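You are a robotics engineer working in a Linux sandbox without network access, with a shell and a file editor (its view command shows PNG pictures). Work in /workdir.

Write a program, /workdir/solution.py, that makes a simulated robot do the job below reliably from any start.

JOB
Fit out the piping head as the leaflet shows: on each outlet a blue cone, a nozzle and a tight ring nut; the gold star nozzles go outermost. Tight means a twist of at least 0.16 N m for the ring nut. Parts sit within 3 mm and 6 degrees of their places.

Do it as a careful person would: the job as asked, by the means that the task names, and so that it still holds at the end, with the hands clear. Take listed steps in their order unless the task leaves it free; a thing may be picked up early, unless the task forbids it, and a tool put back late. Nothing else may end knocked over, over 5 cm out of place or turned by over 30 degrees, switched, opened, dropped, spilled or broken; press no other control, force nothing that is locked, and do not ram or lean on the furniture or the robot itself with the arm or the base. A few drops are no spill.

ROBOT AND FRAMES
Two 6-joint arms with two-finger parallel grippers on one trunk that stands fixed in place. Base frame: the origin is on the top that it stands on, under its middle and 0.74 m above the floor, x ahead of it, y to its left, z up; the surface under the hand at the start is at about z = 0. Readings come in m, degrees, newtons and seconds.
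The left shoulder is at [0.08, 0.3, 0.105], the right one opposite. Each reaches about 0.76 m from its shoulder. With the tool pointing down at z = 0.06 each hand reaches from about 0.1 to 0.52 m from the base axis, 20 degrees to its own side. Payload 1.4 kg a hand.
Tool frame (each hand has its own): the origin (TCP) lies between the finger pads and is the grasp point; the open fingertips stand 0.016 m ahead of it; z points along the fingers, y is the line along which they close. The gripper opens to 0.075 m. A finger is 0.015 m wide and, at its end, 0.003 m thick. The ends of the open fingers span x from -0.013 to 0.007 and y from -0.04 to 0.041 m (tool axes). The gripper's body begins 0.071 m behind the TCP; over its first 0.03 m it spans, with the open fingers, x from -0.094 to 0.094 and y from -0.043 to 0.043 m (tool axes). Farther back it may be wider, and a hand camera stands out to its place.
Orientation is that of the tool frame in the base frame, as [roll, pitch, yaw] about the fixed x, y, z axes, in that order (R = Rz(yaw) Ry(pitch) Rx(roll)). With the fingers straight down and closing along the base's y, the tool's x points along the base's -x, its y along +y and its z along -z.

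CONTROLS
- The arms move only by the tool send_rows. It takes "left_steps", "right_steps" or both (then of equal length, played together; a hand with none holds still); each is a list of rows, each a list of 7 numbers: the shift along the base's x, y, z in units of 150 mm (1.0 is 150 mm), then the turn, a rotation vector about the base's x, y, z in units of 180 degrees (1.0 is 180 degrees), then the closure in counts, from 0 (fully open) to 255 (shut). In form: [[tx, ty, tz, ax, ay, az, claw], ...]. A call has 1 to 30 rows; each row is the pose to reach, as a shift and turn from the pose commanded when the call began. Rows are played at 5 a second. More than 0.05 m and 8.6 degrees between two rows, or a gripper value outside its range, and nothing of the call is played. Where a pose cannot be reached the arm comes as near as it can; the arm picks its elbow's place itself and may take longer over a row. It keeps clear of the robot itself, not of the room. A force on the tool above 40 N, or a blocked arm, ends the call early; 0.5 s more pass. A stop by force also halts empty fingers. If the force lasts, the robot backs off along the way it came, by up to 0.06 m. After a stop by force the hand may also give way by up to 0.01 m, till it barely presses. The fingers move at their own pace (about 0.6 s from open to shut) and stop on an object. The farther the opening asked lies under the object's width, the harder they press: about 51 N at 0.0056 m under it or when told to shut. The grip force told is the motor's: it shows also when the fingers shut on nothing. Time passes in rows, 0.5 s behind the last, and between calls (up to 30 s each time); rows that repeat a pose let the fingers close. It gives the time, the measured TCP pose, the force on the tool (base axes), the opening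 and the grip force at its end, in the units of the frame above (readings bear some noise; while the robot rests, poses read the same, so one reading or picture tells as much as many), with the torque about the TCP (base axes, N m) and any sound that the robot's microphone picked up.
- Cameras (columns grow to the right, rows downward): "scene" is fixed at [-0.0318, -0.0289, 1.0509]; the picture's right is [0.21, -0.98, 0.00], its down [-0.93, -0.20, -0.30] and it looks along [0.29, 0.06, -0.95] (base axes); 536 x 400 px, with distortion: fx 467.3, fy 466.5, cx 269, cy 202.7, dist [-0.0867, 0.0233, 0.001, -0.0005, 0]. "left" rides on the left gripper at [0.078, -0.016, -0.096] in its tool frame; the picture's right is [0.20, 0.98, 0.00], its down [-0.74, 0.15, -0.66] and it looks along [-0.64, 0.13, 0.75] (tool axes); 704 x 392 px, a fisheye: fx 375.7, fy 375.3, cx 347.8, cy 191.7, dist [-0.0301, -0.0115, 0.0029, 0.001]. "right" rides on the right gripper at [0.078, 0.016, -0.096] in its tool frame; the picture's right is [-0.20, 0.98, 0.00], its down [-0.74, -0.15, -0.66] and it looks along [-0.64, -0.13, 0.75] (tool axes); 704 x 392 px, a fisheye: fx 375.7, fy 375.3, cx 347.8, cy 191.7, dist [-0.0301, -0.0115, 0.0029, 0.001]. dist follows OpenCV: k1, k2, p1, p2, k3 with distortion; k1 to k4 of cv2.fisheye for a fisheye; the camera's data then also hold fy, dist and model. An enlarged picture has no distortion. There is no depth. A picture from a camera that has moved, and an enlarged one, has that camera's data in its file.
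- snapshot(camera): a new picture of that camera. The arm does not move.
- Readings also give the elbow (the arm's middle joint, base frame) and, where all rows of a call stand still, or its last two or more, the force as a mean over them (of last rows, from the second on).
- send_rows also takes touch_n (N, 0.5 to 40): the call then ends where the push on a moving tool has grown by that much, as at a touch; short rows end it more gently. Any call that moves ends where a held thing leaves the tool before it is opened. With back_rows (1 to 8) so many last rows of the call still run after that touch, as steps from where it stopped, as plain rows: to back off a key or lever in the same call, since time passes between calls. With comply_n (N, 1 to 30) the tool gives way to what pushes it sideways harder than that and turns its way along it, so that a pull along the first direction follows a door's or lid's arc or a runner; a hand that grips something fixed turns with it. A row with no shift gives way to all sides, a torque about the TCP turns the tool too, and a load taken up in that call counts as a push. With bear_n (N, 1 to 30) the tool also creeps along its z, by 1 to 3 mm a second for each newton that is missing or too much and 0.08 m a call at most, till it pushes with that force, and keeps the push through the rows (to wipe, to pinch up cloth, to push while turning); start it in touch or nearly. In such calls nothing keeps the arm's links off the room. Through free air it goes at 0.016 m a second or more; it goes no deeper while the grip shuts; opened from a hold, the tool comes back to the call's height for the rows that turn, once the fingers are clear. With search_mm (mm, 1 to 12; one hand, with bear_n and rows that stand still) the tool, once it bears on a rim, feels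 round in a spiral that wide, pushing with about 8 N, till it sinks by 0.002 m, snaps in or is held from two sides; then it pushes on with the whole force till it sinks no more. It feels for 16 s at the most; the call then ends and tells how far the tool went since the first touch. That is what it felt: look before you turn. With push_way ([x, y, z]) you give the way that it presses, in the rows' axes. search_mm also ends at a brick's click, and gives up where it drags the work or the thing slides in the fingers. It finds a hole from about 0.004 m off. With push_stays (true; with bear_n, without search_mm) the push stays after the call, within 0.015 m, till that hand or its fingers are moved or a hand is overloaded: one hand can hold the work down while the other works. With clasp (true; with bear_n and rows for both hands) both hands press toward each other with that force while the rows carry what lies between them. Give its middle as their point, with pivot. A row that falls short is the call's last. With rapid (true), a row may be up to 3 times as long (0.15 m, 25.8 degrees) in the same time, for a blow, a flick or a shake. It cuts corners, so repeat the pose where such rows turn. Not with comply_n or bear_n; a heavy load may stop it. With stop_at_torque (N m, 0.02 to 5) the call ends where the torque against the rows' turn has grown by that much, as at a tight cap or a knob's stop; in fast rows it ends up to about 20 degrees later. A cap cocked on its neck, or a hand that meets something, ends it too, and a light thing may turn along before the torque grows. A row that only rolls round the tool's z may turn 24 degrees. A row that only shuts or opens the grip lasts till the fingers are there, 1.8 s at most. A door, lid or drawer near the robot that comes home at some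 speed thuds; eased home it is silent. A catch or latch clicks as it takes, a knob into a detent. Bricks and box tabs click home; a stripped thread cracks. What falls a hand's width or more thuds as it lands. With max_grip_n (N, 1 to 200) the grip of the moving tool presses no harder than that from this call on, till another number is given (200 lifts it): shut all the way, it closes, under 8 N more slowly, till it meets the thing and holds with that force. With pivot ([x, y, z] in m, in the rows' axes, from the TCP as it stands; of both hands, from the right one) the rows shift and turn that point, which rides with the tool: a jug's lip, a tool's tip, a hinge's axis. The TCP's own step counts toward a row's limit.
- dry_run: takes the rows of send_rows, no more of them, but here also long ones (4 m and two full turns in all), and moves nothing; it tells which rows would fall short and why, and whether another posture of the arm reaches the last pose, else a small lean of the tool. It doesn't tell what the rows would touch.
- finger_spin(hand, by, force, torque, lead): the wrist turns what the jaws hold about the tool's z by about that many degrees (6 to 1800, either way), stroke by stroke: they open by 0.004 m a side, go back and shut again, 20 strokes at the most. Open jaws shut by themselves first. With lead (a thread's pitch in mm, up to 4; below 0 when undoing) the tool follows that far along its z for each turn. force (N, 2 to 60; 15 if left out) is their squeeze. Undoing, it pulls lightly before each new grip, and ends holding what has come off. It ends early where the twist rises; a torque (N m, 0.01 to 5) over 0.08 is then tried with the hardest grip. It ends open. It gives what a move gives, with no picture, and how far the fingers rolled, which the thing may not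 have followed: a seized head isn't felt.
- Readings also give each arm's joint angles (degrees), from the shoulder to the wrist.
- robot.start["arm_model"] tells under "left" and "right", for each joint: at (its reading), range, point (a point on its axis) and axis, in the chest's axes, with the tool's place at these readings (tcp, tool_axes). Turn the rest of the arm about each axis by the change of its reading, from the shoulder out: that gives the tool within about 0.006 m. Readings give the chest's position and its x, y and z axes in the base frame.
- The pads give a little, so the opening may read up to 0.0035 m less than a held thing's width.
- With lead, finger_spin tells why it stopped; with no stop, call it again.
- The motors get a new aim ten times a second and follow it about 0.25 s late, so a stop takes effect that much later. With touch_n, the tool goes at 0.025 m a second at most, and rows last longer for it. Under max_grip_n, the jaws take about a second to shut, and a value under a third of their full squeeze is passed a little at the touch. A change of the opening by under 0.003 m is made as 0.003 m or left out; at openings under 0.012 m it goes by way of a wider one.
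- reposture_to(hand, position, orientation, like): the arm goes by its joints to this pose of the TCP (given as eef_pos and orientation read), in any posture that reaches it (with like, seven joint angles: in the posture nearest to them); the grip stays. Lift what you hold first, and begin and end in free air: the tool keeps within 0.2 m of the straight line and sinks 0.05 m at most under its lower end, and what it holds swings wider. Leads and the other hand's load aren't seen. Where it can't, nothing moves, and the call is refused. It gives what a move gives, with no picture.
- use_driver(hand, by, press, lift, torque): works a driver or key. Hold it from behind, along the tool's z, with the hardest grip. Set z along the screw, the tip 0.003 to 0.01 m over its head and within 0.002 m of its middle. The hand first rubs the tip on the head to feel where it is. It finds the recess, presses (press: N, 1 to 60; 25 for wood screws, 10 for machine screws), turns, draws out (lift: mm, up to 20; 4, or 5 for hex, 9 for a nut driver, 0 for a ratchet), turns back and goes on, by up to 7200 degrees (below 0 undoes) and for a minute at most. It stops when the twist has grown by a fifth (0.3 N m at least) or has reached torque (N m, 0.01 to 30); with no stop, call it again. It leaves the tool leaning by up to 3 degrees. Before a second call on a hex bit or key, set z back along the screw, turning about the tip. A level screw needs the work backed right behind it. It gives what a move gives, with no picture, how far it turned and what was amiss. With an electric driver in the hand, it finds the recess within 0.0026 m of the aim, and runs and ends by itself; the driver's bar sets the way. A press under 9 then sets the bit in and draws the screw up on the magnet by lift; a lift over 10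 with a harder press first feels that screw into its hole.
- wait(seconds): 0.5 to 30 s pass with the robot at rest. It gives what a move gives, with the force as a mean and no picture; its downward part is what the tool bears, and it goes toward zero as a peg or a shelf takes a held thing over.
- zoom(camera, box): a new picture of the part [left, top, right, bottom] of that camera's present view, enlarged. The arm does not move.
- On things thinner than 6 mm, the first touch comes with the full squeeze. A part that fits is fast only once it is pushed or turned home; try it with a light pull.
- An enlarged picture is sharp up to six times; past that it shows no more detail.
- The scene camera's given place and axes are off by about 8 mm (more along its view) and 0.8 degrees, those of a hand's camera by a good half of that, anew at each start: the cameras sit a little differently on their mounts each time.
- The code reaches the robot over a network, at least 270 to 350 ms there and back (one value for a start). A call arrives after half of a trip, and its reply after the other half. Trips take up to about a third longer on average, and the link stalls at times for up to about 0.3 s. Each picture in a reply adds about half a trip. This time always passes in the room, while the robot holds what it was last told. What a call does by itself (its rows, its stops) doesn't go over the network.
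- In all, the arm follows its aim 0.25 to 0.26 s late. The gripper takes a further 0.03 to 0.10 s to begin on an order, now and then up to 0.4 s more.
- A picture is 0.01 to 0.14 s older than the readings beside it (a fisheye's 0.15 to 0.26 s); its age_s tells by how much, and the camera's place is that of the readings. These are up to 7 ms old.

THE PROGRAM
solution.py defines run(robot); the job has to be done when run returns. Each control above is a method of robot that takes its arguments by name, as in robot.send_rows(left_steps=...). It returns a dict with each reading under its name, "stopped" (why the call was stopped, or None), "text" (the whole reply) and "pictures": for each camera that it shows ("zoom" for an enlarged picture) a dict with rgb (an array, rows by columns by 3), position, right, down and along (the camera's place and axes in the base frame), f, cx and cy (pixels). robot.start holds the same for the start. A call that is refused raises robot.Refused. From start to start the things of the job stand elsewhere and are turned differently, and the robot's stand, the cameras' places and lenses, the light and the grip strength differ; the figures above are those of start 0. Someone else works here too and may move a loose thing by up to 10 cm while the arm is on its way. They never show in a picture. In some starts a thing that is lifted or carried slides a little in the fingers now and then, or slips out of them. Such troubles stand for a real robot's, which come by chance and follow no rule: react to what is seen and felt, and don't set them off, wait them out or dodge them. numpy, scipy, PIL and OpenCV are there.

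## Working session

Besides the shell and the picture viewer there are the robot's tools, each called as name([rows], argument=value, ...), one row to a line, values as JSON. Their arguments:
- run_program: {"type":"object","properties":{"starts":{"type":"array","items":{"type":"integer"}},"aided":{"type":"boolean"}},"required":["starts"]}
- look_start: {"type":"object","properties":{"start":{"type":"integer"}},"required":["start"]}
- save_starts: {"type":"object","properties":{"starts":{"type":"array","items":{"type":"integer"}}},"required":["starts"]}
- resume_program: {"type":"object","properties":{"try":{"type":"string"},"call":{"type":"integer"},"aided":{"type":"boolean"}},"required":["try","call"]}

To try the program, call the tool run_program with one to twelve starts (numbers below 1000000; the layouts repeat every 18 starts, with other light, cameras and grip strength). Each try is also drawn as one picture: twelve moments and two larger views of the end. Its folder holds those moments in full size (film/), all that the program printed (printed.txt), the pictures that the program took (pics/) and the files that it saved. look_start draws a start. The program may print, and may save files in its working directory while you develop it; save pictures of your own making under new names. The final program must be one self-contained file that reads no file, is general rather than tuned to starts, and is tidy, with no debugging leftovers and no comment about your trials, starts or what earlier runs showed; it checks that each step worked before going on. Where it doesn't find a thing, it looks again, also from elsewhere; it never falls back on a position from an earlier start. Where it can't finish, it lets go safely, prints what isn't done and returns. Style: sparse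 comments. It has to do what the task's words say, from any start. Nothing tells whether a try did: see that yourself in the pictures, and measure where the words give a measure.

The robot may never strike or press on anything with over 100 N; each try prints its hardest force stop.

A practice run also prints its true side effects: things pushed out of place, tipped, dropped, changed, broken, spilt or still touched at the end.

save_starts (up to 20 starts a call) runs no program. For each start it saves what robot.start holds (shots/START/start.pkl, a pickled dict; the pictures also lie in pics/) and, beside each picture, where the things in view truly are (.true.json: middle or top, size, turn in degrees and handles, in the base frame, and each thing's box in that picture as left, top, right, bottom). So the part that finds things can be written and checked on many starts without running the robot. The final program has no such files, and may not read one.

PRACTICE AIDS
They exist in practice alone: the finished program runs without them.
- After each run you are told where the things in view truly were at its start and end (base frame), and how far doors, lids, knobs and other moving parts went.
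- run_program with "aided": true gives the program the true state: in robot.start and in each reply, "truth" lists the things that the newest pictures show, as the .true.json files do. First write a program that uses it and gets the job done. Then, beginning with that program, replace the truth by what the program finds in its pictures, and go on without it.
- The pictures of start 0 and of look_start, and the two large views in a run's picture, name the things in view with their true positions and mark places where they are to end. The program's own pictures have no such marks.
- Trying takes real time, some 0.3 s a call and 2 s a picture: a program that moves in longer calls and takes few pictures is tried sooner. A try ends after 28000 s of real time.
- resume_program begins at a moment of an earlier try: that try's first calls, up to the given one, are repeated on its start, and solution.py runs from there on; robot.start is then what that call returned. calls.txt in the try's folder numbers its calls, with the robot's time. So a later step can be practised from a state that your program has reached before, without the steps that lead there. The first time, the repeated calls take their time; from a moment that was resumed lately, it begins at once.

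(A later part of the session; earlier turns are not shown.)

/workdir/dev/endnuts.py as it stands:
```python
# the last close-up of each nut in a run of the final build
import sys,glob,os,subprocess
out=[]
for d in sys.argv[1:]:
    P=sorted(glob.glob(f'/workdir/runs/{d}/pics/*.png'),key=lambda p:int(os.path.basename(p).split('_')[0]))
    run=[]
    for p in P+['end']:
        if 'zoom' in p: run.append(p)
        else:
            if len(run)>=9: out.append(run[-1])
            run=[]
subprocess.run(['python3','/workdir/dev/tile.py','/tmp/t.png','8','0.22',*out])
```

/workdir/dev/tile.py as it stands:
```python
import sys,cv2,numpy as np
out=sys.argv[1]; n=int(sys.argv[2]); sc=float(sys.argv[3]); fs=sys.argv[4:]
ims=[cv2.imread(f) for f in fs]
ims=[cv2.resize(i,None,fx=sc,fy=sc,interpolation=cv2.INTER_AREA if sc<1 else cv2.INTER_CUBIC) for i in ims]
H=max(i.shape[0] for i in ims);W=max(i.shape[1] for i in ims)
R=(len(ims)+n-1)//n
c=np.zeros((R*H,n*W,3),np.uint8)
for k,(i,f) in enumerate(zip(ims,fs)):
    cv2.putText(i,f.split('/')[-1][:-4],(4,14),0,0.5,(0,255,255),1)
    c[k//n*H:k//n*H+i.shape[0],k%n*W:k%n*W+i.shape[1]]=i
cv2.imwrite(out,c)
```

run_program(starts=[2016,2017,2018,2019,2020,2021])

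```text
start 2016: the program ran to its end; ended at 1353 s after 794 calls; force stops 0; side effects: none; picture: runs/037_start2016/film.png
truly, at the start (base frame, m): piping head middle [0.26, 0.03, 0.036], turned -90.0 degrees; blue cone middle [0.169, 0.074, 0.015], turned -112.0 degrees; star nozzle middle [0.472, -0.021, 0.035], turned 142.0 degrees; blue cone middle [0.164, 0.235, 0.015], turned 96.0 degrees; plain nozzle middle [0.405, -0.038, 0.035], turned 112.0 degrees; blue cone middle [0.161, -0.053, 0.015], turned -108.0 degrees; plain nozzle middle [0.409, 0.062, 0.035], turned -160.0 degrees; blue cone middle [0.26, -0.296, 0.027], turned 7.0 degrees; star nozzle middle [0.477, 0.069, 0.035], turned -116.0 degrees; ring nut middle [0.407, 0.34, 0.021], turned 89.0 degrees; ring nut middle [0.472, 0.183, 0.021], turned -147.0 degrees; ring nut middle [0.442, -0.099, 0.021], turned 108.0 degrees; ring nut middle [0.321, -0.328, 0.021], turned -169.0 degrees; nozzle board middle [0.335, 0.03, 0.011], turned -90.0 degrees; piping head leaflet middle [0.616, 0.003, 0.133], turned -90.0 degrees
truly, at the end (base frame, m): piping head middle [0.258, 0.031, 0.036], turned -90.0 degrees; star nozzle middle [0.258, -0.075, 0.086], turned 158.0 degrees; plain nozzle middle [0.258, -0.004, 0.086], turned 144.0 degrees; plain nozzle middle [0.259, 0.065, 0.086], turned -163.0 degrees; star nozzle middle [0.259, 0.135, 0.086], turned -110.0 degrees; ring nut middle [0.259, 0.136, 0.06], turned 1.0 degrees; ring nut middle [0.259, 0.066, 0.06], turned 157.0 degrees; ring nut middle [0.258, -0.004, 0.06], turned 131.0 degrees; ring nut middle [0.258, -0.074, 0.06], turned -88.0 degrees
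Setback: no way to grasp a star was found
All four outlets are fitted and their nuts are tight.

start 2017: the program ran to its end; ended at 1303 s after 785 calls; force stops 0; side effects: none; picture: runs/037_start2017/film.png
truly, at the start (base frame, m): piping head middle [0.216, -0.049, 0.036], turned -90.0 degrees; blue cone middle [0.238, 0.311, 0.027], turned -151.0 degrees; star nozzle middle [0.352, 0.012, 0.035], turned 24.0 degrees; blue cone middle [0.159, 0.169, 0.027], turned -127.0 degrees; plain nozzle middle [0.416, -0.107, 0.035], turned 54.0 degrees; blue cone middle [0.222, -0.292, 0.027], turned 56.0 degrees; plain nozzle middle [0.358, 0.146, 0.035], turned -4.0 degrees; blue cone middle [0.127, -0.175, 0.015], turned -16.0 degrees; star nozzle middle [0.417, -0.03, 0.035], turned 50.0 degrees; ring nut middle [0.396, 0.211, 0.021], turned 35.0 degrees; ring nut middle [0.416, 0.069, 0.021], turned 15.0 degrees; ring nut middle [0.32, -0.133, 0.021], turned -161.0 degrees; ring nut middle [0.273, -0.42, 0.021], turned 175.0 degrees; nozzle board middle [0.291, -0.049, 0.011], turned -90.0 degrees; piping head leaflet middle [0.567, 0.003, 0.133], turned -88.0 degrees
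truly, at the end (base frame, m): piping head middle [0.217, -0.049, 0.036], turned -90.0 degrees; star nozzle middle [0.216, 0.056, 0.086], turned 18.0 degrees; plain nozzle middle [0.217, -0.084, 0.086], turned 75.0 degrees; plain nozzle middle [0.216, -0.014, 0.086], turned -67.0 degrees; star nozzle middle [0.216, -0.154, 0.086], turned 41.0 degrees; ring nut middle [0.216, 0.056, 0.06], turned -16.0 degrees; ring nut middle [0.216, -0.014, 0.06], turned -44.0 degrees; ring nut middle [0.217, -0.084, 0.06], turned -168.0 degrees; ring nut middle [0.217, -0.154, 0.06], turned -111.0 degrees
Setback: a plain is not where it was seen
All four outlets are fitted and their nuts are tight.

start 2018: the program ran to its end; ended at 1463 s after 889 calls; force stops 0; side effects: none; picture: runs/037_start2018/film.png
truly, at the start (base frame, m): piping head middle [0.144, 0.057, 0.036], turned 89.0 degrees; blue cone middle [0.19, 0.318, 0.027], turned -21.0 degrees; star nozzle middle [0.389, 0.112, 0.035], turned -119.0 degrees; blue cone middle [0.217, 0.057, 0.027], turned 170.0 degrees; plain nozzle middle [0.321, -0.122, 0.035], turned 25.0 degrees; blue cone middle [0.198, -0.269, 0.027], turned 148.0 degrees; plain nozzle middle [0.373, -0.06, 0.035], turned 37.0 degrees; blue cone middle [0.24, -0.029, 0.027], turned -8.0 degrees; star nozzle middle [0.411, -0.118, 0.035], turned 167.0 degrees; ring nut middle [0.302, 0.351, 0.021], turned -147.0 degrees; ring nut middle [0.37, 0.172, 0.021], turned -178.0 degrees; ring nut middle [0.361, 0.023, 0.021], turned -15.0 degrees; ring nut middle [0.405, -0.347, 0.021], turned 48.0 degrees; piping head leaflet middle [0.563, -0.026, 0.133], turned -88.0 degrees; nozzle board middle [0.286, -0.029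, 0.011], turned -91.0 degrees
truly, at the end (base frame, m): piping head middle [0.144, 0.057, 0.036], turned 89.0 degrees; blue cone middle [0.147, 0.162, 0.065], turned -126.0 degrees; star nozzle middle [0.147, 0.162, 0.086], turned -148.0 degrees; plain nozzle middle [0.144, 0.021, 0.086], turned 70.0 degrees; blue cone middle [0.143, -0.048, 0.065], turned 146.0 degrees; plain nozzle middle [0.145, 0.092, 0.086], turned 87.0 degrees; star nozzle middle [0.143, -0.048, 0.086], turned -129.0 degrees; ring nut middle [0.146, 0.162, 0.06], turned -177.0 degrees; ring nut middle [0.145, 0.092, 0.06], turned 130.0 degrees; ring nut middle [0.144, 0.022, 0.06], turned -79.0 degrees; ring nut middle [0.142, -0.048, 0.06], turned 155.0 degrees
Setback: a nut is not where it was seen
All four outlets are fitted and their nuts are tight.

start 2019: the program ran to its end; ended at 1393 s after 828 calls; force stops 0; side effects: none; picture: runs/037_start2019/film.png
truly, at the start (base frame, m): piping head middle [0.201, 0.056, 0.036], turned -91.0 degrees; blue cone middle [0.186, 0.421, 0.027], turned -169.0 degrees; star nozzle middle [0.404, 0.227, 0.035], turned -45.0 degrees; blue cone middle [0.13, 0.16, 0.027], turned -175.0 degrees; plain nozzle middle [0.377, -0.108, 0.035], turned -176.0 degrees; blue cone middle [0.215, -0.281, 0.027], turned 95.0 degrees; plain nozzle middle [0.323, 0.047, 0.035], turned 45.0 degrees; blue cone middle [0.103, -0.127, 0.015], turned 54.0 degrees; star nozzle middle [0.419, 0.145, 0.035], turned -32.0 degrees; ring nut middle [0.349, 0.413, 0.021], turned 101.0 degrees; ring nut middle [0.339, 0.244, 0.021], turned 76.0 degrees; ring nut middle [0.418, -0.039, 0.021], turned 84.0 degrees; ring nut middle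 [0.33, -0.292, 0.021], turned -64.0 degrees; nozzle board middle [0.276, 0.055, 0.011], turned -91.0 degrees; piping head leaflet middle [0.565, 0.03, 0.133], turned -90.0 degrees
truly, at the end (base frame, m): piping head middle [0.202, 0.055, 0.036], turned -91.0 degrees; star nozzle middle [0.203, 0.161, 0.086], turned -59.0 degrees; plain nozzle middle [0.201, 0.02, 0.086], turned -112.0 degrees; plain nozzle middle [0.202, 0.091, 0.086], turned 21.0 degrees; star nozzle middle [0.201, -0.049, 0.086], turned -97.0 degrees; ring nut middle [0.203, 0.16, 0.06], turned 12.0 degrees; ring nut middle [0.202, 0.09, 0.06], turned -2.0 degrees; ring nut middle [0.201, 0.02, 0.06], turned 169.0 degrees; ring nut middle [0.2, -0.05, 0.06], turned -8.0 degrees
All four outlets are fitted and their nuts are tight.

start 2020: the program ran to its end; ended at 1649 s after 950 calls; force stops 0; side effects: none; picture: runs/037_start2020/film.png
truly, at the start (base frame, m): piping head middle [0.226, 0.101, 0.036], turned -90.0 degrees; blue cone middle [0.115, 0.358, 0.013], turned -150.0 degrees; star nozzle middle [0.367, 0.048, 0.035], turned -178.0 degrees; blue cone middle [0.102, 0.419, 0.013], turned 33.0 degrees; plain nozzle middle [0.393, -0.084, 0.035], turned -28.0 degrees; blue cone middle [0.153, 0.025, 0.027], turned 15.0 degrees; plain nozzle middle [0.398, 0.287, 0.035], turned -9.0 degrees; blue cone middle [0.251, -0.206, 0.027], turned -108.0 degrees; star nozzle middle [0.425, 0.235, 0.035], turned 124.0 degrees; ring nut middle [0.369, 0.384, 0.021], turned -80.0 degrees; ring nut middle [0.349, 0.178, 0.021], turned 39.0 degrees; ring nut middle [0.315, 0.013, 0.021], turned -3.0 degrees; ring nut middle [0.343, -0.3, 0.017], turned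 -33.0 degrees; nozzle board middle [0.301, 0.101, 0.011], turned -90.0 degrees; piping head leaflet middle [0.565, 0.08, 0.133], turned -90.0 degrees
truly, at the end (base frame, m): piping head middle [0.225, 0.101, 0.036], turned -90.0 degrees; star nozzle middle [0.225, -0.004, 0.086], turned 131.0 degrees; plain nozzle middle [0.225, 0.067, 0.086], turned 10.0 degrees; star nozzle middle [0.225, 0.206, 0.086], turned 103.0 degrees; ring nut middle [0.225, 0.206, 0.06], turned -116.0 degrees; ring nut middle [0.225, 0.066, 0.06], turned -24.0 degrees; ring nut middle [0.225, -0.004, 0.06], turned 52.0 degrees
All four outlets are fitted and their nuts are tight.

start 2021: the program ran to its end; ended at 1314 s after 813 calls; force stops 0; side effects: none; picture: runs/037_start2021/film.png
truly, at the start (base frame, m): piping head middle [0.219, -0.095, 0.036], turned 113.0 degrees; blue cone middle [0.189, 0.115, 0.027], turned 60.0 degrees; star nozzle middle [0.419, -0.038, 0.035], turned 175.0 degrees; blue cone middle [0.194, 0.203, 0.027], turned 95.0 degrees; plain nozzle middle [0.37, -0.103, 0.035], turned 165.0 degrees; blue cone middle [0.308, -0.302, 0.027], turned 64.0 degrees; plain nozzle middle [0.455, -0.133, 0.035], turned -71.0 degrees; blue cone middle [0.253, -0.351, 0.027], turned 149.0 degrees; star nozzle middle [0.45, 0.076, 0.035], turned 76.0 degrees; ring nut middle [0.416, 0.263, 0.021], turned -68.0 degrees; ring nut middle [0.381, 0.094, 0.021], turned 5.0 degrees; ring nut middle [0.45, -0.204, 0.021], turned -27.0 degrees; ring nut middle [0.412, -0.464, 0.021], turned 39.0 degrees; nozzle board middle [0.335, -0.118, 0.011], turned -90.0 degrees; piping head leaflet middle [0.611, -0.109, 0.133], turned -90.0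 degrees
truly, at the end (base frame, m): piping head middle [0.219, -0.094, 0.036], turned 113.0 degrees; star nozzle middle [0.261, -0.191, 0.086], turned 157.0 degrees; plain nozzle middle [0.204, -0.062, 0.086], turned -157.0 degrees; plain nozzle middle [0.233, -0.126, 0.086], turned -127.0 degrees; star nozzle middle [0.177, 0.002, 0.086], turned 41.0 degrees; ring nut middle [0.178, 0.002, 0.06], turned -158.0 degrees; ring nut middle [0.205, -0.062, 0.06], turned -38.0 degrees; ring nut middle [0.233, -0.126, 0.06], turned -15.0 degrees; ring nut middle [0.261, -0.19, 0.06], turned 64.0 degrees
Setback: a plain is not where it was seen
All four outlets are fitted and their nuts are tight.
```

```bash
cd /workdir; python3 dev/endnuts.py 037_start2020 037_start2016; ls -la /tmp/t.png; cmp solution.py runs/037_start2020/solution.py && echo same; grep -n "open(\|imwrite\|truth\|pickle" solution.py; wc -l solution.py; grep -h Setback runs/036_*/printed.txt runs/037_*/printed.txt | sort | uniq -c
```

```text
-rw-r--r-- 1 agent agent 306349 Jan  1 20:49 /tmp/t.png
same
916:    def open(self, width=WIDEST):
1405:                arm.open()
1792:        arm.open(JAWS[part.kind])
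1819:        arm.open(JAWS[part.kind])
1923:        arm.open(JAWS["nut"])
1962:        arm.open(JAWS["nut"])
1990:        arm.open(JAWS["nut"])
2001:        arm.open(JAWS["nut"])
2056:            arm.open(arm.opening + 15 * MM)
2115 solution.py
      2 Setback: a cone is not where it was seen
      1 Setback: a nut is not where it was seen
      1 Setback: a nut sits on an outlet already
      2 Setback: a plain is not where it was seen
      1 Setback: a plain lies otherwise than it seemed
      1 Setback: a star is not where it was seen
      1 Setback: a star sits on an outlet already
      1 Setback: no way to grasp a star was found
      1 Setback: the left arm stopped: stopped in row 1 (left hand): the held thing left the tool; the commanded pose is now the measured one
      1 Setback: the left arm stopped: stopped in row 3 (left hand): the held thing left the tool; the commanded pose is now the measured one
      1 Setback: the left arm stopped: stopped in row 4 (left hand): the held thing left the tool; the commanded pose is now the measured one
      1 Setback: the left arm stopped: stopped in row 5 (left hand): the held thing left the tool; the commanded pose is now the measured one
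      2 Setback: the right hand did not get down to the star
```

View /workdir/runs/037_start2020/film.png

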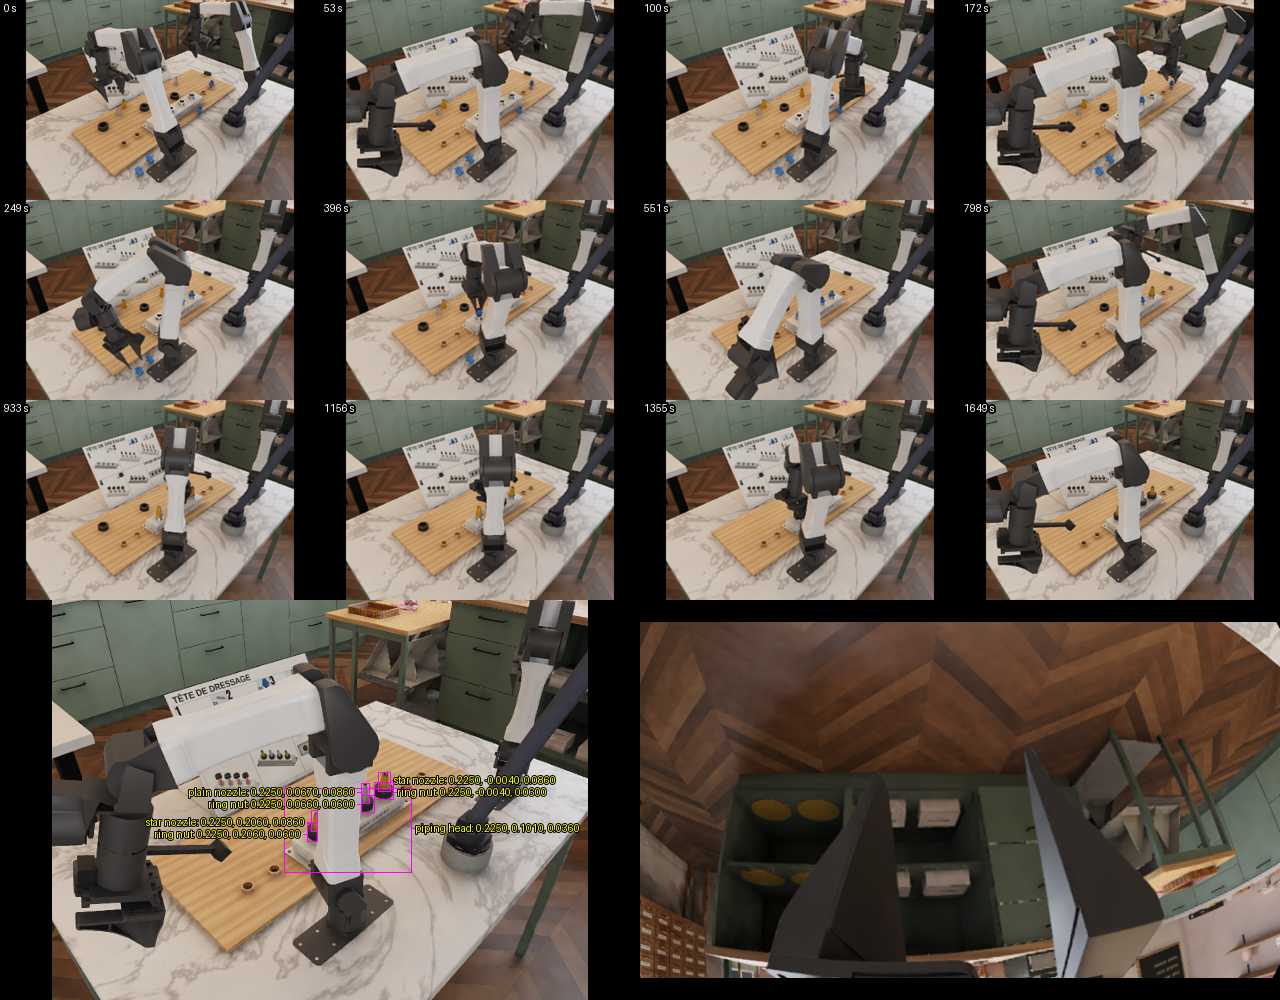

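View /tmp/t.png

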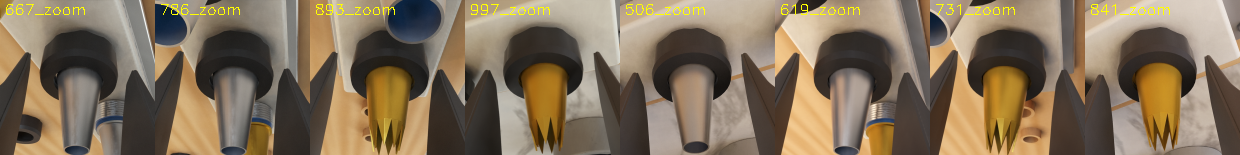

